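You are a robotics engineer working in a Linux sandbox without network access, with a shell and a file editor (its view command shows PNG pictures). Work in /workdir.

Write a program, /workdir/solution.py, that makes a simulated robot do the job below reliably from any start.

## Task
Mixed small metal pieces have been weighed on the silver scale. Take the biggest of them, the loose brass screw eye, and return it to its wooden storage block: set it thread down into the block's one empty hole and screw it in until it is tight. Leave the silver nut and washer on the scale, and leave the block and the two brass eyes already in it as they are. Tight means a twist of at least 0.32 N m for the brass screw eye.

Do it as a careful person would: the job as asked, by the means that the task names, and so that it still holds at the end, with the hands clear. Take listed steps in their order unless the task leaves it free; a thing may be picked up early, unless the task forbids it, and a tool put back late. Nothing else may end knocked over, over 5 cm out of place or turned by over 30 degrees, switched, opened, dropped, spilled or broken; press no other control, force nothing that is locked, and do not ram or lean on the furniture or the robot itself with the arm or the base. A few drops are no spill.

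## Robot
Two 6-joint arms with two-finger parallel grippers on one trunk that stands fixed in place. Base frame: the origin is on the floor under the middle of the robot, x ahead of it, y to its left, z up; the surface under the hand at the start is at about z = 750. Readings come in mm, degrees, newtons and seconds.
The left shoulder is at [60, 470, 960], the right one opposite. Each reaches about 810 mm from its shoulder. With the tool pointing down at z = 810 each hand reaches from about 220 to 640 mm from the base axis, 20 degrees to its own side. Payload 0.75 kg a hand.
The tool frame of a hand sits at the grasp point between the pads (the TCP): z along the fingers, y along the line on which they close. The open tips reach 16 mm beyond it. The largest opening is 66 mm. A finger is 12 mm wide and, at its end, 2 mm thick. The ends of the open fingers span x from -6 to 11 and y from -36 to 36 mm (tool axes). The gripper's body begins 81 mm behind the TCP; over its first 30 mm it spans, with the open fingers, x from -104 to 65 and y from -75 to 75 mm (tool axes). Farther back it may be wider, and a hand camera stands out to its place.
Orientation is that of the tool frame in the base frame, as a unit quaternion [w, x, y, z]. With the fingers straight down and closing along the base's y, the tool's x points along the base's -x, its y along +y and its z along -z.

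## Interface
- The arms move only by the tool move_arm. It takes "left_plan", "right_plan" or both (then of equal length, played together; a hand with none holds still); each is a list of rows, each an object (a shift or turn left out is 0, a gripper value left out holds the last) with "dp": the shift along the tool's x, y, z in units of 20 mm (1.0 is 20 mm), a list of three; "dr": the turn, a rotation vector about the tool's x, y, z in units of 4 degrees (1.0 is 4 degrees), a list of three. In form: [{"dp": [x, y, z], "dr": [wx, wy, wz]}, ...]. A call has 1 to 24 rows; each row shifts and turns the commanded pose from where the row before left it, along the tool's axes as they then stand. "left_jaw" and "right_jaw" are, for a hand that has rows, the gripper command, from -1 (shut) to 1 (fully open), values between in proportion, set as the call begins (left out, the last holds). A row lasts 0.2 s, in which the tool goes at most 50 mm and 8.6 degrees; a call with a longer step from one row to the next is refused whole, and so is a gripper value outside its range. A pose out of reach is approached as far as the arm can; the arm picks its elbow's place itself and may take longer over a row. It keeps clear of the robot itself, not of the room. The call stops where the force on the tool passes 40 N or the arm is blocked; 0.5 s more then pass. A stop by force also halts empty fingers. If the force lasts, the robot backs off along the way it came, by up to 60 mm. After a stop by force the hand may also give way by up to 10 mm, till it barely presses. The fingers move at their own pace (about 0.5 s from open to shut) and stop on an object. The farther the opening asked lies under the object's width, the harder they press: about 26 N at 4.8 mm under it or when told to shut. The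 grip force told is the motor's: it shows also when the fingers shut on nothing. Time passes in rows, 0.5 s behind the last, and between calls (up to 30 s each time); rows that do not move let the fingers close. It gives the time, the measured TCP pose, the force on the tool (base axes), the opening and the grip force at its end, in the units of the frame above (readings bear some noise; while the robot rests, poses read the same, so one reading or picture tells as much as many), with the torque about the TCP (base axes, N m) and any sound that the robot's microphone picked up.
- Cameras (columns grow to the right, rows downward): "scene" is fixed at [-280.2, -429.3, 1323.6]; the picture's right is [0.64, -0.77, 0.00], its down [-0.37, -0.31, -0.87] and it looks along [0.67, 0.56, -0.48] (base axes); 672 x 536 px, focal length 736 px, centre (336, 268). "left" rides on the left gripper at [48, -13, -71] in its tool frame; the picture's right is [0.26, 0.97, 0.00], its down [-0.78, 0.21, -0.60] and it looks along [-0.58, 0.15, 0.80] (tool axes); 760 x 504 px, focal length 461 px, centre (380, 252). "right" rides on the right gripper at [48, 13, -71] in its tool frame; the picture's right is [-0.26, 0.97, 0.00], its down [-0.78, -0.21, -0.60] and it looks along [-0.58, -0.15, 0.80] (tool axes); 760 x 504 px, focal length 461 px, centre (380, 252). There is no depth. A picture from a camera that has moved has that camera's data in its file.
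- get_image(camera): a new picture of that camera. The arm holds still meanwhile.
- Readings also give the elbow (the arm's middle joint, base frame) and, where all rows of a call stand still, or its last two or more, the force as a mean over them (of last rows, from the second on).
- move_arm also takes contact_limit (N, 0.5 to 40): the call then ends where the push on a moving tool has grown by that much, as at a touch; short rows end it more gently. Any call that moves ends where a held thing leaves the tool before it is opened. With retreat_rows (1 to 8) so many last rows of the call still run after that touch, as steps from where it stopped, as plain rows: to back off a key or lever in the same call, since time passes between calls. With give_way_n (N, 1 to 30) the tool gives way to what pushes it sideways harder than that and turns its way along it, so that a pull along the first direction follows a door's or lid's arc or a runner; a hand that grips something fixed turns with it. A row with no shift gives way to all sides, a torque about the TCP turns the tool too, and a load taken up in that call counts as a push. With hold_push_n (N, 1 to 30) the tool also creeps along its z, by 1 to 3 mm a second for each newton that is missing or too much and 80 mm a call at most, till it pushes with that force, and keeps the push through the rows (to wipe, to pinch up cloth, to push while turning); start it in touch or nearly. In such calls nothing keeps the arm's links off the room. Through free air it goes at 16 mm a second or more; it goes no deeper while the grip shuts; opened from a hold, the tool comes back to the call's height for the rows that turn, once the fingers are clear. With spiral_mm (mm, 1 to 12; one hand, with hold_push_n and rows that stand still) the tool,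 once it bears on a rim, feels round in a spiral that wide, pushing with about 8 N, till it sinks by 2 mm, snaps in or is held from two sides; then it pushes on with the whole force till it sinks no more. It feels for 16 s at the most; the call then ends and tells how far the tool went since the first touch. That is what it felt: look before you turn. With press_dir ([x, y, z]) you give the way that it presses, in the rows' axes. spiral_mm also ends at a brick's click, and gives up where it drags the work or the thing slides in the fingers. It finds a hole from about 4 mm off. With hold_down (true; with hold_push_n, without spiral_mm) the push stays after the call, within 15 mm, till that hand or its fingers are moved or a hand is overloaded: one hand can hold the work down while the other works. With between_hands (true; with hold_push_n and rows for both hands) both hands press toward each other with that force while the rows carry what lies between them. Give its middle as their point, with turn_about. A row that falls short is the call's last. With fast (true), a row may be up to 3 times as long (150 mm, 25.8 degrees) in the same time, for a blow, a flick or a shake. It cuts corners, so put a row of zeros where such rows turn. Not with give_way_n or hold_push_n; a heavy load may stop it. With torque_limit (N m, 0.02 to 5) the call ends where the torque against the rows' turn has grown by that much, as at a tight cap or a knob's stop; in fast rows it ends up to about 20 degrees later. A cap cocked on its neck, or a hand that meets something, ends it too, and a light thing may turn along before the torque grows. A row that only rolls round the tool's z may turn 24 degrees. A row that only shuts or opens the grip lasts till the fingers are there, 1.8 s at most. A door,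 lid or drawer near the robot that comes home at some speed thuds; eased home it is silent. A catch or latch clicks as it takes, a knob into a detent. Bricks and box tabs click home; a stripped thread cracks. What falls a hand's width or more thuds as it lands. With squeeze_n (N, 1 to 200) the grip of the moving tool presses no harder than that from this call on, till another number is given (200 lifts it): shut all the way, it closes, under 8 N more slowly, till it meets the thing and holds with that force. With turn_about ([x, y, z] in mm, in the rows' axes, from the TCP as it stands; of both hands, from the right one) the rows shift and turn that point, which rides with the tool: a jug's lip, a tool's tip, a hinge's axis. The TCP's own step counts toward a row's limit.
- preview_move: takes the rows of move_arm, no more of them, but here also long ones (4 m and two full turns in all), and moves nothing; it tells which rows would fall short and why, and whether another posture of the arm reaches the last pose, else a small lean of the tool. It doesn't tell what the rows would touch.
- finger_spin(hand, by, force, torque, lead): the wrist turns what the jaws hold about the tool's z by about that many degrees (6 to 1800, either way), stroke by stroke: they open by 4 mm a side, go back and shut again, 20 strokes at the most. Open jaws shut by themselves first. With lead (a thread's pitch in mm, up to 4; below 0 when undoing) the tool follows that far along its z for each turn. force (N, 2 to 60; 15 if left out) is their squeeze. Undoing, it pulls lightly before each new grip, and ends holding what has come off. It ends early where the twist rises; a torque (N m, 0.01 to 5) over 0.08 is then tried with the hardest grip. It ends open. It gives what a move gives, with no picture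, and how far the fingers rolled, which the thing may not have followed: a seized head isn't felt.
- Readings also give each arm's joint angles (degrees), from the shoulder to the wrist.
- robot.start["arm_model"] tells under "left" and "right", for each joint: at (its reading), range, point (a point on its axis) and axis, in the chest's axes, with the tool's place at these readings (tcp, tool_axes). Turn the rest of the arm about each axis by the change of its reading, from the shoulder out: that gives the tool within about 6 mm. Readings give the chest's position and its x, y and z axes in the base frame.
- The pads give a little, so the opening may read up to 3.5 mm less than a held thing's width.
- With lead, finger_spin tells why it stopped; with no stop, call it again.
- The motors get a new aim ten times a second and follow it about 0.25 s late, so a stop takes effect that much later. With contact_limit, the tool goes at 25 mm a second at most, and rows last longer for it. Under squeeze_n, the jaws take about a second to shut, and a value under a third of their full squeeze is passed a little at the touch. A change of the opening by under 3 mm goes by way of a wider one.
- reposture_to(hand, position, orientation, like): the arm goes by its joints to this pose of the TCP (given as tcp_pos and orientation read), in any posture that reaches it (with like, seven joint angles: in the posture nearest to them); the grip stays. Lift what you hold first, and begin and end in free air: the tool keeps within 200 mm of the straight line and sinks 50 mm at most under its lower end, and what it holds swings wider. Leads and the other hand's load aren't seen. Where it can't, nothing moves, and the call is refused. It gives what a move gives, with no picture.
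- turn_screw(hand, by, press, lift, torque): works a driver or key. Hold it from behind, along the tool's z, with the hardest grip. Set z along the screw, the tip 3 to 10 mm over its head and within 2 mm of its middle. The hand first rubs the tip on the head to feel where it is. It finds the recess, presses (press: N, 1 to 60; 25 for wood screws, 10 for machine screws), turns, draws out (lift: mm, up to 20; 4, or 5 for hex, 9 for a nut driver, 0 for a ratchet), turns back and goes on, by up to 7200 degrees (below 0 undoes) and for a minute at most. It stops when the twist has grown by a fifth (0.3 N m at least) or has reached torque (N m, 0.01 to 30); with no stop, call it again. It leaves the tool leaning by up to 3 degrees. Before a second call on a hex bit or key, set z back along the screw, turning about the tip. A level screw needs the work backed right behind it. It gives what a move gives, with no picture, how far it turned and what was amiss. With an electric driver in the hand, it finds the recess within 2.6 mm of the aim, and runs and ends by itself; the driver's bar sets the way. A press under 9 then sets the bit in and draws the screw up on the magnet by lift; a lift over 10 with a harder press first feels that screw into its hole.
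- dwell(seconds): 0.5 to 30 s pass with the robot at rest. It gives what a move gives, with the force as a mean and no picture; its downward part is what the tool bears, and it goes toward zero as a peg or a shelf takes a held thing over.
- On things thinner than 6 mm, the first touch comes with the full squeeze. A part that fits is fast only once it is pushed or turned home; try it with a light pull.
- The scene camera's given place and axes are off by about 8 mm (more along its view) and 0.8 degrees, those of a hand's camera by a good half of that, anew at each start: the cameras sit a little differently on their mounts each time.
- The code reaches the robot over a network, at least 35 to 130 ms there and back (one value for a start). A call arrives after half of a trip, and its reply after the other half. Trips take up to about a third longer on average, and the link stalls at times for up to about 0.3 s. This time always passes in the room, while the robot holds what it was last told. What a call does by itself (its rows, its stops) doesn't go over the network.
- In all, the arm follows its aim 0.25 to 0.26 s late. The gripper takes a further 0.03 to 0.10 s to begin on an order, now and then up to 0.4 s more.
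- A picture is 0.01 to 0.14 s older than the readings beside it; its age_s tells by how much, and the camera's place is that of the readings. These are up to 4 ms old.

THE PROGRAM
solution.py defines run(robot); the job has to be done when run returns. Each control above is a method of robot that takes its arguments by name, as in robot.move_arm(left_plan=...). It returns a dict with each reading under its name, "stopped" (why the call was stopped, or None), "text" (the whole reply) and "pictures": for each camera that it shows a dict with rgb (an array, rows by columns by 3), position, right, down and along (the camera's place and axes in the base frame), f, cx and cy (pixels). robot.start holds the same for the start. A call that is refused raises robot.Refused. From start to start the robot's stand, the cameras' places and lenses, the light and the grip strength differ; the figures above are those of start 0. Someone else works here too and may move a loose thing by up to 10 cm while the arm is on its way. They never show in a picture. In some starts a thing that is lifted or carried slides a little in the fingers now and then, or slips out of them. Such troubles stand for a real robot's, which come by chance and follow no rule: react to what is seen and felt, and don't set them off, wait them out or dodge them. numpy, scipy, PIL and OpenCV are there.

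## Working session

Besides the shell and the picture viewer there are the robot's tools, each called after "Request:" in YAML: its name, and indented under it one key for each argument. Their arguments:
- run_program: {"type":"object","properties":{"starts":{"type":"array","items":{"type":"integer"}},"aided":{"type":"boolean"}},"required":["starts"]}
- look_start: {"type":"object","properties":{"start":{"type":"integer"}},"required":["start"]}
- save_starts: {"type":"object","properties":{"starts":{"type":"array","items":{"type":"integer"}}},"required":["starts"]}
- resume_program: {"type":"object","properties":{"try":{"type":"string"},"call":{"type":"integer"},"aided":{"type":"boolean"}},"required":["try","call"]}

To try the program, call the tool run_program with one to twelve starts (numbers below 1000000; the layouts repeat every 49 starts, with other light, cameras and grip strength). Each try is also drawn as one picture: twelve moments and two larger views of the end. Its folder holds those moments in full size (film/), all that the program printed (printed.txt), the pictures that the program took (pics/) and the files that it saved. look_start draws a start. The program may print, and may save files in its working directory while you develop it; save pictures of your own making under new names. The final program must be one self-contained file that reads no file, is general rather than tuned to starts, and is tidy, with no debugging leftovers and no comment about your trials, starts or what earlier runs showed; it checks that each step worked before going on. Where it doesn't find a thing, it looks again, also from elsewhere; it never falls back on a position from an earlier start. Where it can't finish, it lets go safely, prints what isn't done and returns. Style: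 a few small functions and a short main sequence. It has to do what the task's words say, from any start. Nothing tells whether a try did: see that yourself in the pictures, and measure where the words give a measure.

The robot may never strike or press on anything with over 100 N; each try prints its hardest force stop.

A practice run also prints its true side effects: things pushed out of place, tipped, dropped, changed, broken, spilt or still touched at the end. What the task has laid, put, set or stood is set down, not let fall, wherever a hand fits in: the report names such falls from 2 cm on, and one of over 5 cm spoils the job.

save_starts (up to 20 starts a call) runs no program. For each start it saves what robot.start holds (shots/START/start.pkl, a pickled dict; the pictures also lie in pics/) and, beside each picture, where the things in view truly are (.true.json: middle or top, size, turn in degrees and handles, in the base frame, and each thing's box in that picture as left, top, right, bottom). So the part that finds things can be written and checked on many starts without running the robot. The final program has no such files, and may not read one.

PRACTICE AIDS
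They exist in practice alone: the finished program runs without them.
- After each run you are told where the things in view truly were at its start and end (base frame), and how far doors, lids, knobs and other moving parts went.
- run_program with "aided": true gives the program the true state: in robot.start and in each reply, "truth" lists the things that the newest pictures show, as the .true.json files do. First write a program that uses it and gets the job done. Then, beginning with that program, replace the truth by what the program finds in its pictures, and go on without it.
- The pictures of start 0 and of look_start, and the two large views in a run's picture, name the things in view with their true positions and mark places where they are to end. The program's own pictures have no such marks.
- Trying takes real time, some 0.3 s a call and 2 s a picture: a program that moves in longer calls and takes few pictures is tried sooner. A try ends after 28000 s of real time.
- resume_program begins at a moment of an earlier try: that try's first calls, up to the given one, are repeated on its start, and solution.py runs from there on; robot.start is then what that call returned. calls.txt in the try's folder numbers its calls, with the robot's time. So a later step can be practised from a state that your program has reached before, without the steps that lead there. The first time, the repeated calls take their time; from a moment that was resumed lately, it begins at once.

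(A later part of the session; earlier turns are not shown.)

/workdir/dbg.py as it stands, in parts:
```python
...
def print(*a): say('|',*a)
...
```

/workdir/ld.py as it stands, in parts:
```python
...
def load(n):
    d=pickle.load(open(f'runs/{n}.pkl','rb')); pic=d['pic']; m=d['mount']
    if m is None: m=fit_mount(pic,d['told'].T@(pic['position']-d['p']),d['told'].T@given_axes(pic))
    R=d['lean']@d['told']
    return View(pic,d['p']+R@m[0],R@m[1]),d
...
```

Request:
run_program:
  starts: [134,135,136,137,138,139,140,141,142,143,144,145]

```text
start 134: the program ran to its end; ended at 551 s after 305 calls; force stops 0; side effects: none; picture: runs/046_start134/film.png
truly, at the start (base frame, mm): test block middle [310.0, -180.0, 772.0], turned -90.0 degrees; brass screw eye middle [330.0, 141.0, 771.0], turned -95.0 degrees; parts scale tare button middle [244.0, 105.0, 769.0], slid to -0.0 (shut 0.0, open 2.0); parts scale middle [330.0, 160.0, 759.0], turned -90.0 degrees; nut middle [390.0, 200.0, 772.0], turned -90.0 degrees; brass screw eye middle [310.0, -180.0, 804.0], turned -90.0 degrees; washer middle [290.0, 215.0, 769.0], turned -90.0 degrees; brass screw eye middle [310.0, -240.0, 804.0], turned -90.0 degrees; spring clamp middle [647.0, -9.0, 796.0], turned 60.0 degrees; clamp lever middle [662.0, -17.0, 796.0], turned to -0.0 degrees (shut 0.0, open 27.0); screw eye middle [646.0, -116.0, 793.0], turned -74.0 degrees; foam pad middle [685.0, -42.0, 770.0]; screw eye middle [725.0, -6.0, 793.0], turned -109.0 degrees; clamp tray middle [512.0, 360.0, 766.0], turned -90.0 degrees; spring clamp middle [708.0, -116.0, 796.0], turned 1.0 degrees; clamp lever middle [709.0, -132.0, 796.0], turned to -0.0 degrees (shut 0.0, open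 27.0)
truly, at the end (base frame, mm): test block middle [302.0, -179.0, 772.0], turned -93.0 degrees; brass screw eye middle [299.0, -239.0, 804.0], turned -93.0 degrees; brass screw eye middle [302.0, -179.0, 804.0], turned -93.0 degrees; washer middle [290.0, 215.0, 769.0], turned -90.0 degrees; nut middle [390.0, 200.0, 772.0], turned -90.0 degrees; brass screw eye middle [305.0, -119.0, 804.0], turned 27.0 degrees; parts scale middle [330.0, 160.0, 759.0], turned -90.0 degrees; parts scale tare button middle [244.0, 105.0, 769.0], slid to -0.0 (shut 0.0, open 2.0); clamp tray middle [512.0, 360.0, 766.0], turned -90.0 degrees; screw eye middle [646.0, -116.0, 793.0], turned -74.0 degrees; clamp lever middle [709.0, -132.0, 796.0], turned to -0.0 degrees (shut 0.0, open 27.0)
truly, parts that move: parts scale tare button slides from 0 (shut) to 2 (open) mm: -0 at the start, -0 to -0 on the way, -0 at the end; clamp lever turns from 0 (shut) to 27 (open) degrees: -0 at the start, -0 to -0 on the way, -0 at the end; clamp lever turns from 0 (shut) to 27 (open) degrees: -0 at the start, -0 to -0 on the way, -0 at the end; clamp lever turns from 0 (shut) to 27 (open) degrees: -0 at the start, -0 to -0 on the way, -0 at the end; capture button slides from 0 (shut) to 2 (open) mm: -0 at the start, -0 to -0 on the way, -0 at the end
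The eye is screwed in with about 0.54 N m.

start 135: the program ran to its end; ended at 605 s after 332 calls; force stops 0; side effects: none; picture: runs/046_start135/film.png
truly, at the start (base frame, mm): test block middle [310.0, -230.0, 772.0], turned -90.0 degrees; parts scale tare button middle [244.0, 55.0, 769.0], slid to -0.0 (shut 0.0, open 2.0); brass screw eye middle [330.0, 91.0, 771.0], turned -95.0 degrees; parts scale middle [330.0, 110.0, 759.0], turned -90.0 degrees; washer middle [290.0, 165.0, 769.0], turned -90.0 degrees; brass screw eye middle [310.0, -230.0, 804.0], turned -90.0 degrees; nut middle [390.0, 150.0, 772.0], turned -90.0 degrees; brass screw eye middle [310.0, -290.0, 804.0], turned -90.0 degrees; spring clamp middle [647.0, -60.0, 796.0], turned 60.0 degrees; clamp lever middle [662.0, -67.0, 796.0], turned to -0.0 degrees (shut 0.0, open 27.0); screw eye middle [646.0, -167.0, 793.0], turned -75.0 degrees
truly, at the end (base frame, mm): test block middle [298.0, -228.0, 772.0], turned -99.0 degrees; brass screw eye middle [288.0, -287.0, 804.0], turned -99.0 degrees; brass screw eye middle [298.0, -228.0, 804.0], turned -99.0 degrees; brass screw eye middle [308.0, -169.0, 804.0], turned 5.0 degrees; washer middle [290.0, 165.0, 769.0], turned -90.0 degrees; nut middle [390.0, 150.0, 772.0], turned -90.0 degrees; parts scale middle [330.0, 110.0, 759.0], turned -90.0 degrees; parts scale tare button middle [244.0, 55.0, 769.0], slid to -0.0 (shut 0.0, open 2.0); screw eye middle [646.0, -167.0, 793.0], turned -75.0 degrees; clamp lever middle [709.0, -182.0, 796.0], turned to -0.0 degrees (shut 0.0, open 27.0); spring clamp middle [708.0, -166.0, 796.0], turned 1.0 degrees
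truly, parts that move: parts scale tare button slides from 0 (shut) to 2 (open) mm: -0 at the start, -0 to -0 on the way, -0 at the end; clamp lever turns from 0 (shut) to 27 (open) degrees: -0 at the start, -0 to -0 on the way, -0 at the end; clamp lever turns from 0 (shut) to 27 (open) degrees: -0 at the start, -0 to -0 on the way, -0 at the end; clamp lever turns from 0 (shut) to 27 (open) degrees: -0 at the start, -0 to -0 on the way, -0 at the end
The eye is screwed in with about 0.44 N m.

start 136: the program ran to its end; ended at 677 s after 376 calls; force stops 0; side effects: none; picture: runs/046_start136/film.png
truly, at the start (base frame, mm): test block middle [310.0, -180.0, 772.0], turned -90.0 degrees; brass screw eye middle [310.0, -240.0, 804.0], turned -90.0 degrees; brass screw eye middle [310.0, -180.0, 804.0], turned -90.0 degrees; brass screw eye middle [330.0, 141.0, 771.0], turned -95.0 degrees; parts scale middle [330.0, 160.0, 759.0], turned -90.0 degrees; parts scale tare button middle [244.0, 105.0, 769.0], slid to -0.0 (shut 0.0, open 2.0); nut middle [390.0, 200.0, 772.0], turned -90.0 degrees; washer middle [290.0, 215.0, 769.0], turned -90.0 degrees; spring clamp middle [647.0, -10.0, 796.0], turned 60.0 degrees; clamp lever middle [662.0, -17.0, 796.0], turned to -0.0 degrees (shut 0.0, open 27.0); screw eye middle [646.0, -117.0, 793.0], turned -75.0 degrees; clamp tray middle [512.0, 360.0, 766.0], turned -90.0 degrees; foam pad middle [685.0, -42.0, 770.0]; screw eye middle [725.0, -7.0, 793.0], turned -109.0 degrees; clamp lever middle [709.0, -132.0, 796.0], turned to -0.0 degrees (shut 0.0, open 27.0)
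truly, at the end (base frame, mm): test block middle [294.0, -176.0, 772.0], turned -97.0 degrees; brass screw eye middle [287.0, -236.0, 804.0], turned -97.0 degrees; brass screw eye middle [294.0, -176.0, 804.0], turned -97.0 degrees; washer middle [290.0, 215.0, 769.0], turned -90.0 degrees; nut middle [390.0, 200.0, 772.0], turned -90.0 degrees; brass screw eye middle [302.0, -117.0, 804.0], turned 9.0 degrees; parts scale middle [330.0, 160.0, 759.0], turned -90.0 degrees; clamp tray middle [512.0, 360.0, 766.0], turned -90.0 degrees; parts scale tare button middle [244.0, 105.0, 769.0], slid to -0.0 (shut 0.0, open 2.0); eye tray middle [512.0, 515.0, 766.0], turned -90.0 degrees; screw eye middle [646.0, -117.0, 793.0], turned -75.0 degrees; capture button middle [525.0, -620.0, 784.0], slid to -0.0 (shut 0.0, open 2.0); clamp lever middle [709.0, -132.0, 796.0], turned to -0.0 degrees (shut 0.0, open 27.0)
truly, parts that move: parts scale tare button slides from 0 (shut) to 2 (open) mm: -0 at the start, -0 to -0 on the way, -0 at the end; clamp lever turns from 0 (shut) to 27 (open) degrees: -0 at the start, -0 to -0 on the way, -0 at the end; clamp lever turns from 0 (shut) to 27 (open) degrees: -0 at the start, -0 to -0 on the way, -0 at the end; clamp lever turns from 0 (shut) to 27 (open) degrees: -0 at the start, -0 to -0 on the way, -0 at the end; capture button slides from 0 (shut) to 2 (open) mm: -0 at the start, -0 to -0 on the way, -0 at the end
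Attempt 1 broke off: the eye is not tight yet.
The eye is screwed in with about 0.48 N m.

start 137: the program ran to its end; ended at 596 s after 324 calls; force stops 0; side effects: none; picture: runs/046_start137/film.png
truly, at the start (base frame, mm): test block middle [310.0, -180.0, 772.0], turned -90.0 degrees; brass screw eye middle [330.0, 141.0, 771.0], turned -95.0 degrees; parts scale tare button middle [244.0, 105.0, 769.0], slid to -0.0 (shut 0.0, open 2.0); parts scale middle [330.0, 160.0, 759.0], turned -90.0 degrees; nut middle [390.0, 200.0, 772.0], turned -90.0 degrees; brass screw eye middle [310.0, -180.0, 804.0], turned -90.0 degrees; brass screw eye middle [310.0, -240.0, 804.0], turned -90.0 degrees; washer middle [290.0, 215.0, 769.0], turned -90.0 degrees; spring clamp middle [647.0, -10.0, 796.0], turned 60.0 degrees; clamp lever middle [662.0, -17.0, 796.0], turned to -0.0 degrees (shut 0.0, open 27.0); screw eye middle [646.0, -117.0, 793.0], turned -75.0 degrees; clamp tray middle [512.0, 360.0, 766.0], turned -90.0 degrees; foam pad middle [685.0, -42.0, 770.0]; screw eye middle [725.0, -7.0, 793.0], turned -109.0 degrees
truly, at the end (base frame, mm): test block middle [303.0, -180.0, 772.0], turned -98.0 degrees; brass screw eye middle [295.0, -240.0, 804.0], turned -98.0 degrees; brass screw eye middle [303.0, -180.0, 804.0], turned -98.0 degrees; washer middle [290.0, 215.0, 769.0], turned -90.0 degrees; nut middle [390.0, 200.0, 772.0], turned -90.0 degrees; brass screw eye middle [312.0, -121.0, 804.0], turned 14.0 degrees; parts scale middle [330.0, 160.0, 759.0], turned -90.0 degrees; parts scale tare button middle [244.0, 105.0, 769.0], slid to -0.0 (shut 0.0, open 2.0); clamp tray middle [512.0, 360.0, 766.0],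 turned -90.0 degrees; eye tray middle [512.0, 515.0, 766.0], turned -90.0 degrees; screw eye middle [646.0, -117.0, 793.0], turned -75.0 degrees; clamp lever middle [709.0, -132.0, 796.0], turned to -0.0 degrees (shut 0.0, open 27.0)
truly, parts that move: parts scale tare button slides from 0 (shut) to 2 (open) mm: -0 at the start, -0 to -0 on the way, -0 at the end; clamp lever turns from 0 (shut) to 27 (open) degrees: -0 at the start, -0 to -0 on the way, -0 at the end; clamp lever turns from 0 (shut) to 27 (open) degrees: -0 at the start, -0 to -0 on the way, -0 at the end; clamp lever turns from 0 (shut) to 27 (open) degrees: -0 at the start, -0 to -0 on the way, -0 at the end
The eye is screwed in with about 0.50 N m.

start 138: the program ran to its end; ended at 580 s after 313 calls; force stops 0; side effects: none; picture: runs/046_start138/film.png
truly, at the start (base frame, mm): test block middle [310.0, -180.0, 772.0], turned -90.0 degrees; brass screw eye middle [330.0, 141.0, 771.0], turned -95.0 degrees; parts scale tare button middle [244.0, 105.0, 769.0], slid to -0.0 (shut 0.0, open 2.0); parts scale middle [330.0, 160.0, 759.0], turned -90.0 degrees; brass screw eye middle [310.0, -180.0, 804.0], turned -90.0 degrees; nut middle [390.0, 200.0, 772.0], turned -90.0 degrees; washer middle [290.0, 215.0, 769.0], turned -90.0 degrees; brass screw eye middle [310.0, -240.0, 804.0], turned -90.0 degrees; spring clamp middle [647.0, -9.0, 796.0], turned 60.0 degrees; clamp lever middle [662.0, -17.0, 796.0], turned to -0.0 degrees (shut 0.0, open 27.0); screw eye middle [646.0, -116.0, 793.0], turned -74.0 degrees; foam pad middle [685.0, -42.0, 770.0]; screw eye middle [725.0, -6.0, 793.0], turned -109.0 degrees; spring clamp middle [708.0, -116.0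, 796.0], turned 1.0 degrees; clamp lever middle [709.0, -132.0, 796.0], turned to -0.0 degrees (shut 0.0, open 27.0); clamp tray middle [512.0, 360.0, 766.0], turned -90.0 degrees
truly, at the end (base frame, mm): test block middle [306.0, -177.0, 772.0], turned -92.0 degrees; brass screw eye middle [303.0, -237.0, 804.0], turned -92.0 degrees; brass screw eye middle [306.0, -177.0, 804.0], turned -92.0 degrees; washer middle [290.0, 215.0, 769.0], turned -90.0 degrees; nut middle [390.0, 200.0, 772.0], turned -90.0 degrees; brass screw eye middle [308.0, -117.0, 804.0], turned 18.0 degrees; parts scale middle [330.0, 160.0, 759.0], turned -90.0 degrees; parts scale tare button middle [244.0, 105.0, 769.0], slid to -0.0 (shut 0.0, open 2.0); screw eye middle [646.0, -116.0, 793.0], turned -74.0 degrees
truly, parts that move: parts scale tare button slides from 0 (shut) to 2 (open) mm: -0 at the start, -0 to -0 on the way, -0 at the end; clamp lever turns from 0 (shut) to 27 (open) degrees: -0 at the start, -0 to -0 on the way, -0 at the end; clamp lever turns from 0 (shut) to 27 (open) degrees: -0 at the start, -0 to -0 on the way, -0 at the end; clamp lever turns from 0 (shut) to 27 (open) degrees: -0 at the start, -0 to -0 on the way, -0 at the end
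The eye is screwed in with about 0.51 N m.

start 139: the program ran to its end; ended at 566 s after 312 calls; force stops 0; side effects: none; picture: runs/046_start139/film.png
truly, at the start (base frame, mm): test block middle [310.0, -180.0, 772.0], turned -90.0 degrees; brass screw eye middle [330.0, 141.0, 771.0], turned -95.0 degrees; parts scale tare button middle [244.0, 105.0, 769.0], slid to -0.0 (shut 0.0, open 2.0); parts scale middle [330.0, 160.0, 759.0], turned -90.0 degrees; brass screw eye middle [310.0, -240.0, 804.0], turned -90.0 degrees; nut middle [390.0, 200.0, 772.0], turned -90.0 degrees; brass screw eye middle [310.0, -180.0, 804.0], turned -90.0 degrees; washer middle [290.0, 215.0, 769.0], turned -90.0 degrees; spring clamp middle [647.0, -10.0, 796.0], turned 60.0 degrees; clamp lever middle [662.0, -17.0, 796.0], turned to -0.0 degrees (shut 0.0, open 27.0); screw eye middle [646.0, -117.0, 793.0], turned -75.0 degrees; foam pad middle [685.0, -42.0, 770.0]; screw eye middle [725.0, -7.0, 793.0], turned -109.0 degrees; clamp tray middle [512.0, 360.0, 766.0], turned -90.0 degrees; spring clamp middle [708.0, -116.0, 796.0], turned 1.0 degrees; clamp lever middle [709.0, -132.0, 796.0], turned to -0.0 degrees (shut 0.0, open 27.0)
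truly, at the end (base frame, mm): test block middle [309.0, -176.0, 772.0], turned -89.0 degrees; brass screw eye middle [310.0, -236.0, 804.0], turned -89.0 degrees; brass screw eye middle [309.0, -176.0, 804.0], turned -89.0 degrees; washer middle [290.0, 215.0, 769.0], turned -90.0 degrees; nut middle [390.0, 200.0, 772.0], turned -90.0 degrees; brass screw eye middle [309.0, -116.0, 804.0], turned 21.0 degrees; parts scale middle [330.0, 160.0, 759.0], turned -90.0 degrees; clamp tray middle [512.0, 360.0, 766.0], turned -90.0 degrees; parts scale tare button middle [244.0, 105.0, 769.0], slid to -0.0 (shut 0.0, open 2.0); eye tray middle [512.0, 515.0, 766.0], turned -90.0 degrees; screw eye middle [646.0, -117.0, 793.0], turned -75.0 degrees; capture button middle [525.0, -620.0, 784.0], slid to -0.0 (shut 0.0, open 2.0)
truly, parts that move: parts scale tare button slides from 0 (shut) to 2 (open) mm: -0 at the start, -0 to -0 on the way, -0 at the end; clamp lever turns from 0 (shut) to 27 (open) degrees: -0 at the start, -0 to -0 on the way, -0 at the end; clamp lever turns from 0 (shut) to 27 (open) degrees: -0 at the start, -0 to -0 on the way, -0 at the end; clamp lever turns from 0 (shut) to 27 (open) degrees: -0 at the start, -0 to -0 on the way, -0 at the end; capture button slides from 0 (shut) to 2 (open) mm: -0 at the start, -0 to -0 on the way, -0 at the end
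The eye is screwed in with about 0.48 N m.

start 140: the program ran to its end; ended at 576 s after 308 calls; force stops 0; side effects: none; picture: runs/046_start140/film.png
truly, at the start (base frame, mm): test block middle [310.0, -180.0, 772.0], turned -90.0 degrees; parts scale tare button middle [244.0, 105.0, 769.0], slid to -0.0 (shut 0.0, open 2.0); brass screw eye middle [310.0, -240.0, 804.0], turned -90.0 degrees; brass screw eye middle [330.0, 141.0, 771.0], turned -95.0 degrees; parts scale middle [330.0, 160.0, 759.0], turned -90.0 degrees; brass screw eye middle [310.0, -180.0, 804.0], turned -90.0 degrees; washer middle [290.0, 215.0, 769.0], turned -90.0 degrees; nut middle [390.0, 200.0, 772.0], turned -90.0 degrees; spring clamp middle [647.0, -9.0, 796.0], turned 60.0 degrees
truly, at the end (base frame, mm): test block middle [303.0, -177.0, 772.0], turned -91.0 degrees; brass screw eye middle [302.0, -237.0, 804.0], turned -91.0 degrees; brass screw eye middle [303.0, -177.0, 804.0], turned -91.0 degrees; washer middle [290.0, 215.0, 769.0], turned -90.0 degrees; nut middle [390.0, 200.0, 772.0], turned -90.0 degrees; brass screw eye middle [304.0, -117.0, 804.0], turned 23.0 degrees; parts scale middle [330.0, 160.0, 759.0], turned -90.0 degrees; parts scale tare button middle [244.0, 105.0, 769.0], slid to -0.0 (shut 0.0, open 2.0); screw eye middle [646.0, -116.0, 793.0], turned -74.0 degrees; clamp lever middle [709.0, -132.0, 796.0], turned to -0.0 degrees (shut 0.0, open 27.0)
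truly, parts that move: parts scale tare button slides from 0 (shut) to 2 (open) mm: -0 at the start, -0 to -0 on the way, -0 at the end; clamp lever turns from 0 (shut) to 27 (open) degrees: -0 at the start, -0 to -0 on the way, -0 at the end; clamp lever turns from 0 (shut) to 27 (open) degrees: -0 at the start, -0 to -0 on the way, -0 at the end; clamp lever turns from 0 (shut) to 27 (open) degrees: -0 at the start, -0 to -0 on the way, -0 at the end
The eye is screwed in with about 0.52 N m.

start 141: the program ran to its end; ended at 572 s after 311 calls; force stops 0; side effects: none; picture: runs/046_start141/film.png
truly, at the start (base frame, mm): test block middle [310.0, -180.0, 772.0], turned -90.0 degrees; brass screw eye middle [330.0, 141.0, 771.0], turned -95.0 degrees; parts scale tare button middle [244.0, 105.0, 769.0], slid to -0.0 (shut 0.0, open 2.0); parts scale middle [330.0, 160.0, 759.0], turned -90.0 degrees; nut middle [390.0, 200.0, 772.0], turned -90.0 degrees; washer middle [290.0, 215.0, 769.0], turned -90.0 degrees; brass screw eye middle [310.0, -240.0, 804.0], turned -90.0 degrees; brass screw eye middle [310.0, -180.0, 804.0], turned -90.0 degrees; spring clamp middle [647.0, -10.0, 796.0], turned 60.0 degrees; clamp lever middle [662.0, -17.0, 796.0], turned to -0.0 degrees (shut 0.0, open 27.0); capture button middle [525.0, -620.0, 784.0], slid to -0.0 (shut 0.0, open 2.0); screw eye middle [646.0, -117.0, 793.0], turned -75.0 degrees; clamp tray middle [512.0, 360.0, 766.0], turned -90.0 degrees; foam pad middle [685.0, -42.0, 770.0]; peg stand middle [743.0, -354.0, 792.0], turned -76.0 degrees; clamp lever middle [709.0, -132.0, 796.0], turned to -0.0 degrees (shut 0.0, open 27.0)
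truly, at the end (base frame, mm): test block middle [308.0, -178.0, 772.0], turned -93.0 degrees; brass screw eye middle [305.0, -237.0, 804.0], turned -93.0 degrees; brass screw eye middle [308.0, -178.0, 804.0], turned -93.0 degrees; washer middle [290.0, 215.0, 769.0], turned -90.0 degrees; nut middle [390.0, 200.0, 772.0], turned -90.0 degrees; brass screw eye middle [312.0, -118.0, 804.0], turned 23.0 degrees; parts scale middle [330.0, 160.0, 759.0], turned -90.0 degrees; parts scale tare button middle [244.0, 105.0, 769.0], slid to -0.0 (shut 0.0, open 2.0); clamp tray middle [512.0, 360.0, 766.0], turned -90.0 degrees; eye tray middle [512.0, 515.0, 766.0], turned -90.0 degrees; screw eye middle [646.0, -117.0, 793.0], turned -75.0 degrees
truly, parts that move: parts scale tare button slides from 0 (shut) to 2 (open) mm: -0 at the start, -0 to -0 on the way, -0 at the end; clamp lever turns from 0 (shut) to 27 (open) degrees: -0 at the start, -0 to -0 on the way, -0 at the end; capture button slides from 0 (shut) to 2 (open) mm: -0 at the start, -0 to -0 on the way, -0 at the end; clamp lever turns from 0 (shut) to 27 (open) degrees: -0 at the start, -0 to -0 on the way, -0 at the end; clamp lever turns from 0 (shut) to 27 (open) degrees: -0 at the start, -0 to -0 on the way, -0 at the end
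The eye is screwed in with about 0.49 N m.

start 142: the program ran to its end; ended at 553 s after 305 calls; force stops 0; side effects: none; picture: runs/046_start142/film.png
truly, at the start (base frame, mm): test block middle [310.0, -180.0, 772.0], turned -90.0 degrees; brass screw eye middle [310.0, -240.0, 804.0], turned -90.0 degrees; brass screw eye middle [310.0, -180.0, 804.0], turned -90.0 degrees; parts scale tare button middle [244.0, 105.0, 769.0], slid to -0.0 (shut 0.0, open 2.0); brass screw eye middle [330.0, 141.0, 771.0], turned -95.0 degrees; parts scale middle [330.0, 160.0, 759.0], turned -90.0 degrees; washer middle [290.0, 215.0, 769.0], turned -90.0 degrees; nut middle [390.0, 200.0, 772.0], turned -90.0 degrees
truly, at the end (base frame, mm): test block middle [306.0, -183.0, 772.0], turned -92.0 degrees; brass screw eye middle [304.0, -243.0, 804.0], turned -92.0 degrees; brass screw eye middle [306.0, -183.0, 804.0], turned -92.0 degrees; washer middle [290.0, 215.0, 769.0], turned -90.0 degrees; nut middle [390.0, 200.0, 772.0], turned -90.0 degrees; brass screw eye middle [308.0, -123.0, 804.0], turned 31.0 degrees; parts scale middle [330.0, 160.0, 759.0], turned -90.0 degrees; parts scale tare button middle [244.0, 105.0, 769.0], slid to -0.0 (shut 0.0, open 2.0); clamp tray middle [512.0, 360.0, 766.0], turned -90.0 degrees; screw eye middle [646.0, -116.0, 793.0], turned -74.0 degrees; clamp lever middle [709.0, -132.0, 796.0], turned to -0.0 degrees (shut 0.0, open 27.0)
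truly, parts that move: parts scale tare button slides from 0 (shut) to 2 (open) mm: -0 at the start, -0 to -0 on the way, -0 at the end; capture button slides from 0 (shut) to 2 (open) mm: -0 at the start, -0 to -0 on the way, -0 at the end; clamp lever turns from 0 (shut) to 27 (open) degrees: -0 at the start, -0 to -0 on the way, -0 at the end; clamp lever turns from 0 (shut) to 27 (open) degrees: -0 at the start, -0 to -0 on the way, -0 at the end; clamp lever turns from 0 (shut) to 27 (open) degrees: -0 at the start, -0 to -0 on the way, -0 at the end
The eye is screwed in with about 0.51 N m.

start 143: the program ran to its end; ended at 583 s after 307 calls; force stops 0; side effects: none; picture: runs/046_start143/film.png
truly, at the start (base frame, mm): test block middle [310.0, -180.0, 772.0], turned -90.0 degrees; brass screw eye middle [330.0, 141.0, 771.0], turned -95.0 degrees; parts scale middle [330.0, 160.0, 759.0], turned -90.0 degrees; parts scale tare button middle [244.0, 105.0, 769.0], slid to -0.0 (shut 0.0, open 2.0); nut middle [390.0, 200.0, 772.0], turned -90.0 degrees; washer middle [290.0, 215.0, 769.0], turned -90.0 degrees; brass screw eye middle [310.0, -240.0, 804.0], turned -90.0 degrees; brass screw eye middle [310.0, -180.0, 804.0], turned -90.0 degrees; capture button middle [525.0, -620.0, 784.0], slid to -0.0 (shut 0.0, open 2.0); spring clamp middle [647.0, -9.0, 796.0], turned 60.0 degrees; clamp lever middle [662.0, -17.0, 796.0], turned to -0.0 degrees (shut 0.0, open 27.0); clamp tray middle [512.0, 360.0, 766.0], turned -90.0 degrees; peg stand middle [744.0, -353.0, 792.0], turned -76.0 degrees; screw eye middle [646.0, -116.0, 793.0], turned -74.0 degrees; foam pad middle [685.0, -42.0, 770.0]; clamp lever middle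 [709.0, -132.0, 796.0], turned to -0.0 degrees (shut 0.0, open 27.0)
truly, at the end (base frame, mm): test block middle [309.0, -178.0, 772.0], turned -90.0 degrees; brass screw eye middle [309.0, -238.0, 804.0], turned -90.0 degrees; brass screw eye middle [309.0, -178.0, 804.0], turned -90.0 degrees; washer middle [290.0, 215.0, 769.0], turned -90.0 degrees; nut middle [390.0, 200.0, 772.0], turned -90.0 degrees; brass screw eye middle [310.0, -118.0, 804.0], turned 21.0 degrees; parts scale middle [330.0, 160.0, 759.0], turned -90.0 degrees; parts scale tare button middle [244.0, 105.0, 769.0], slid to -0.0 (shut 0.0, open 2.0); screw eye middle [646.0, -116.0, 793.0], turned -74.0 degrees; clamp lever middle [709.0, -132.0, 796.0], turned to -0.0 degrees (shut 0.0, open 27.0)
truly, parts that move: parts scale tare button slides from 0 (shut) to 2 (open) mm: -0 at the start, -0 to -0 on the way, -0 at the end; capture button slides from 0 (shut) to 2 (open) mm: -0 at the start, -0 to -0 on the way, -0 at the end; clamp lever turns from 0 (shut) to 27 (open) degrees: -0 at the start, -0 to -0 on the way, -0 at the end; clamp lever turns from 0 (shut) to 27 (open) degrees: -0 at the start, -0 to -0 on the way, -0 at the end; clamp lever turns from 0 (shut) to 27 (open) degrees: -0 at the start, -0 to -0 on the way, -0 at the end
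The eye is screwed in with about 0.49 N m.

start 144: the program ran to its end; ended at 585 s after 314 calls; force stops 0; side effects: none; picture: runs/046_start144/film.png
truly, at the start (base frame, mm): test block middle [310.0, -180.0, 772.0], turned -90.0 degrees; brass screw eye middle [330.0, 141.0, 771.0], turned -95.0 degrees; parts scale middle [330.0, 160.0, 759.0], turned -90.0 degrees; parts scale tare button middle [244.0, 105.0, 769.0], slid to -0.0 (shut 0.0, open 2.0); nut middle [390.0, 200.0, 772.0], turned -90.0 degrees; washer middle [290.0, 215.0, 769.0], turned -90.0 degrees; brass screw eye middle [310.0, -180.0, 804.0], turned -90.0 degrees; brass screw eye middle [310.0, -240.0, 804.0], turned -90.0 degrees; spring clamp middle [647.0, -9.0, 796.0], turned 60.0 degrees; clamp lever middle [662.0, -17.0, 796.0], turned to -0.0 degrees (shut 0.0, open 27.0); clamp tray middle [512.0, 360.0, 766.0], turned -90.0 degrees; screw eye middle [646.0, -116.0, 793.0], turned -74.0 degrees; foam pad middle [685.0, -42.0, 770.0]; screw eye middle [725.0, -6.0, 793.0], turned -109.0 degrees
truly, at the end (base frame, mm): test block middle [308.0, -181.0, 772.0], turned -91.0 degrees; brass screw eye middle [307.0, -241.0, 804.0], turned -91.0 degrees; brass screw eye middle [308.0, -181.0, 804.0], turned -91.0 degrees; washer middle [290.0, 215.0, 769.0], turned -90.0 degrees; nut middle [390.0, 200.0, 772.0], turned -90.0 degrees; brass screw eye middle [310.0, -121.0, 804.0], turned 21.0 degrees; parts scale middle [330.0, 160.0, 759.0], turned -90.0 degrees; parts scale tare button middle [244.0, 105.0, 769.0], slid to -0.0 (shut 0.0, open 2.0); clamp tray middle [512.0, 360.0, 766.0], turned -90.0 degrees; eye tray middle [512.0, 515.0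, 766.0], turned -90.0 degrees; screw eye middle [646.0, -116.0, 793.0], turned -74.0 degrees; clamp lever middle [709.0, -132.0, 796.0], turned to -0.0 degrees (shut 0.0, open 27.0)
truly, parts that move: parts scale tare button slides from 0 (shut) to 2 (open) mm: -0 at the start, -0 to -0 on the way, -0 at the end; clamp lever turns from 0 (shut) to 27 (open) degrees: -0 at the start, -0 to -0 on the way, -0 at the end; clamp lever turns from 0 (shut) to 27 (open) degrees: -0 at the start, -0 to -0 on the way, -0 at the end; clamp lever turns from 0 (shut) to 27 (open) degrees: -0 at the start, -0 to -0 on the way, -0 at the end
The eye is screwed in with about 0.57 N m.

start 145: the program ran to its end; ended at 575 s after 317 calls; force stops 0; side effects: none; picture: runs/046_start145/film.png
truly, at the start (base frame, mm): test block middle [310.0, -180.0, 772.0], turned -90.0 degrees; brass screw eye middle [310.0, -240.0, 804.0], turned -90.0 degrees; brass screw eye middle [310.0, -180.0, 804.0], turned -90.0 degrees; parts scale tare button middle [244.0, 105.0, 769.0], slid to -0.0 (shut 0.0, open 2.0); brass screw eye middle [330.0, 141.0, 771.0], turned -95.0 degrees; parts scale middle [330.0, 160.0, 759.0], turned -90.0 degrees; washer middle [290.0, 215.0, 769.0], turned -90.0 degrees; nut middle [390.0, 200.0, 772.0], turned -90.0 degrees; screw eye middle [646.0, -117.0, 793.0], turned -75.0 degrees
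truly, at the end (base frame, mm): test block middle [305.0, -186.0, 772.0], turned -95.0 degrees; brass screw eye middle [300.0, -246.0, 804.0], turned -95.0 degrees; brass screw eye middle [305.0, -186.0, 804.0], turned -95.0 degrees; washer middle [290.0, 215.0, 769.0], turned -90.0 degrees; brass screw eye middle [310.0, -126.0, 804.0], turned 17.0 degrees; nut middle [390.0, 200.0, 772.0], turned -90.0 degrees; parts scale middle [330.0, 160.0, 759.0], turned -90.0 degrees; parts scale tare button middle [244.0, 105.0, 769.0], slid to -0.0 (shut 0.0, open 2.0); screw eye middle [646.0, -117.0, 793.0], turned -75.0 degrees; clamp lever middle [709.0, -132.0, 796.0], turned to -0.0 degrees (shut 0.0, open 27.0)
truly, parts that move: parts scale tare button slides from 0 (shut) to 2 (open) mm: -0 at the start, -0 to -0 on the way, -0 at the end; capture button slides from 0 (shut) to 2 (open) mm: -0 at the start, -0 to -0 on the way, -0 at the end; clamp lever turns from 0 (shut) to 27 (open) degrees: -0 at the start, -0 to -0 on the way, -0 at the end; clamp lever turns from 0 (shut) to 27 (open) degrees: -0 at the start, -0 to -0 on the way, -0 at the end; clamp lever turns from 0 (shut) to 27 (open) degrees: -0 at the start, -0 to -0 on the way, -0 at the end
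The eye is screwed in with about 0.48 N m.
```

View /workdir/runs/046_start136/film.png

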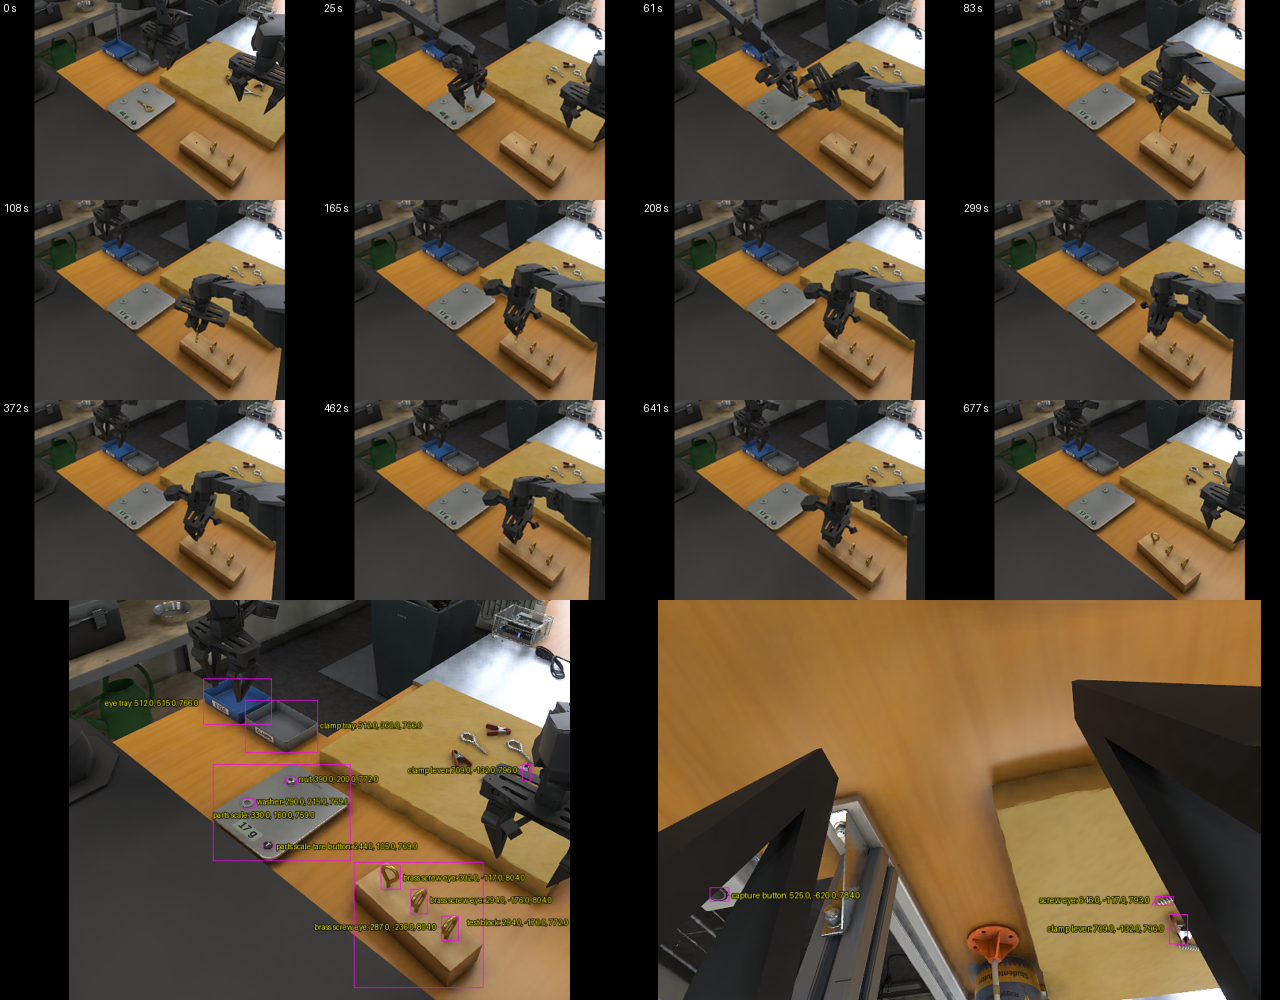

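```bash
cd /workdir && python3 - <<'E'
import json,glob,collections
d=collections.defaultdict(list)
for s in range(49):
    y=None
    for f in glob.glob(f'shots/{s}/**/*.true.json',recursive=True):
        t=json.load(open(f))
        t=t if isinstance(t,list) else next(v for v in t.values() if isinstance(v,list))
        for o in t:
            if o.get('name')=='test block': y=round(o['middle'][1])
    d[y].append(s+147)
for k,v in d.items(): print(k,v)
E
grep -il "slid\|slip\|fell\|thud" runs/046_*/calls.txt | head; head -5 runs/046_start136/calls.txt | cut -c1-200
```

```text
1 1.3 s move_arm
2 2.3 s move_arm
3 3.9 s move_arm
4 6.5 s move_arm
5 7.7 s move_armTraceback (most recent call last):
  File "<stdin>", line 9, in <module>
KeyError: 'middle'
```

```bash
cd /workdir && python3 - <<'E'
import json,glob,collections
d=collections.defaultdict(list)
for s in range(49):
    y=None
    for f in glob.glob(f'shots/{s}/**/*.true.json',recursive=True):
        t=json.load(open(f))
        t=t if isinstance(t,list) else next(v for v in t.values() if isinstance(v,list))
        for o in t:
            if o.get('name')=='test block':
                k=[k for k in o if 'middle' in k or 'top' in k][0]
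                y=round(o[k][1])
    d[y].append(s+147)
for k,v in d.items(): print(k,v)
E
```

```text
795 [147, 148, 149, 150, 151, 152, 153, 154, 155, 156, 157, 158, 159, 160, 161, 162, 163, 164, 165, 166, 167, 168, 169, 170, 171, 172, 173, 174, 175, 176, 177, 178, 179, 180, 181, 182, 183, 184, 185, 186, 187, 188, 189, 190, 191, 192, 193, 194, 195]
```

```bash
cd /workdir && f=$(ls shots/3/*/*.true.json shots/3/*.true.json 2>/dev/null | head -1); echo $f; head -c 900 $f
```

```text
shots/3/pics/000_left.true.json
{"time_s": 0.0, "things": [{"name": "test block", "centre": [310.0, -130.0, 772.0], "size": [200.0, 70.0, 45.0], "yaw": -90.0, "tilt": 0, "foot_top_z": [750.0, 795.0], "box": [50, 0, 240, 52]}, {"name": "brass screw eye", "centre": [310.0, -130.0, 804.0], "size": [9.0, 36.0, 85.0], "yaw": -90.0, "tilt": 0, "foot_top_z": [762.0, 846.0]}, {"name": "brass screw eye", "centre": [310.0, -190.0, 804.0], "size": [9.0, 36.0, 85.0], "yaw": -90.0, "tilt": 0, "foot_top_z": [762.0, 846.0]}, {"name": "parts scale tare button", "centre": [244.0, 155.0, 769.0], "handles": [[244.0, 155.0, 771.0]], "moves": "slides", "axis": [0.0, 0.0, -1.0], "now": -0.0, "shut_open": [0.0, 2.0]}, {"name": "brass screw eye", "centre": [330.0, 191.0, 771.0], "size": [9.0, 36.0, 85.0], "yaw": -95.0, "tilt": 90, "foot_top_z": [767.0, 776.0], "box": [457, 84, 552, 130]}, {"name": "parts scale", "centre": [330.0, 210.0, 759.0
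```

```bash
cd /workdir && python3 - <<'E'
import json,glob,collections
d=collections.defaultdict(list)
for s in range(49):
    y=None
    for f in glob.glob(f'shots/{s}/pics/*.true.json'):
        for o in json.load(open(f))['things']:
            if o['name']=='test block': y=round(o['centre'][1])
    d[y].append(s+147)
for k,v in d.items(): print(k,v)
E
```

```text
-130 [147, 150, 153, 156, 159, 162, 165, 168, 171]
-230 [148, 151, 154, 157, 160, 163, 166, 169, 172, 174, 176, 178, 180, 182, 184]
-180 [149, 152, 155, 158, 161, 164, 167, 170, 173, 175, 177, 179, 181, 183, 185, 186, 187, 188, 189, 190, 191, 192, 193, 194, 195]
```

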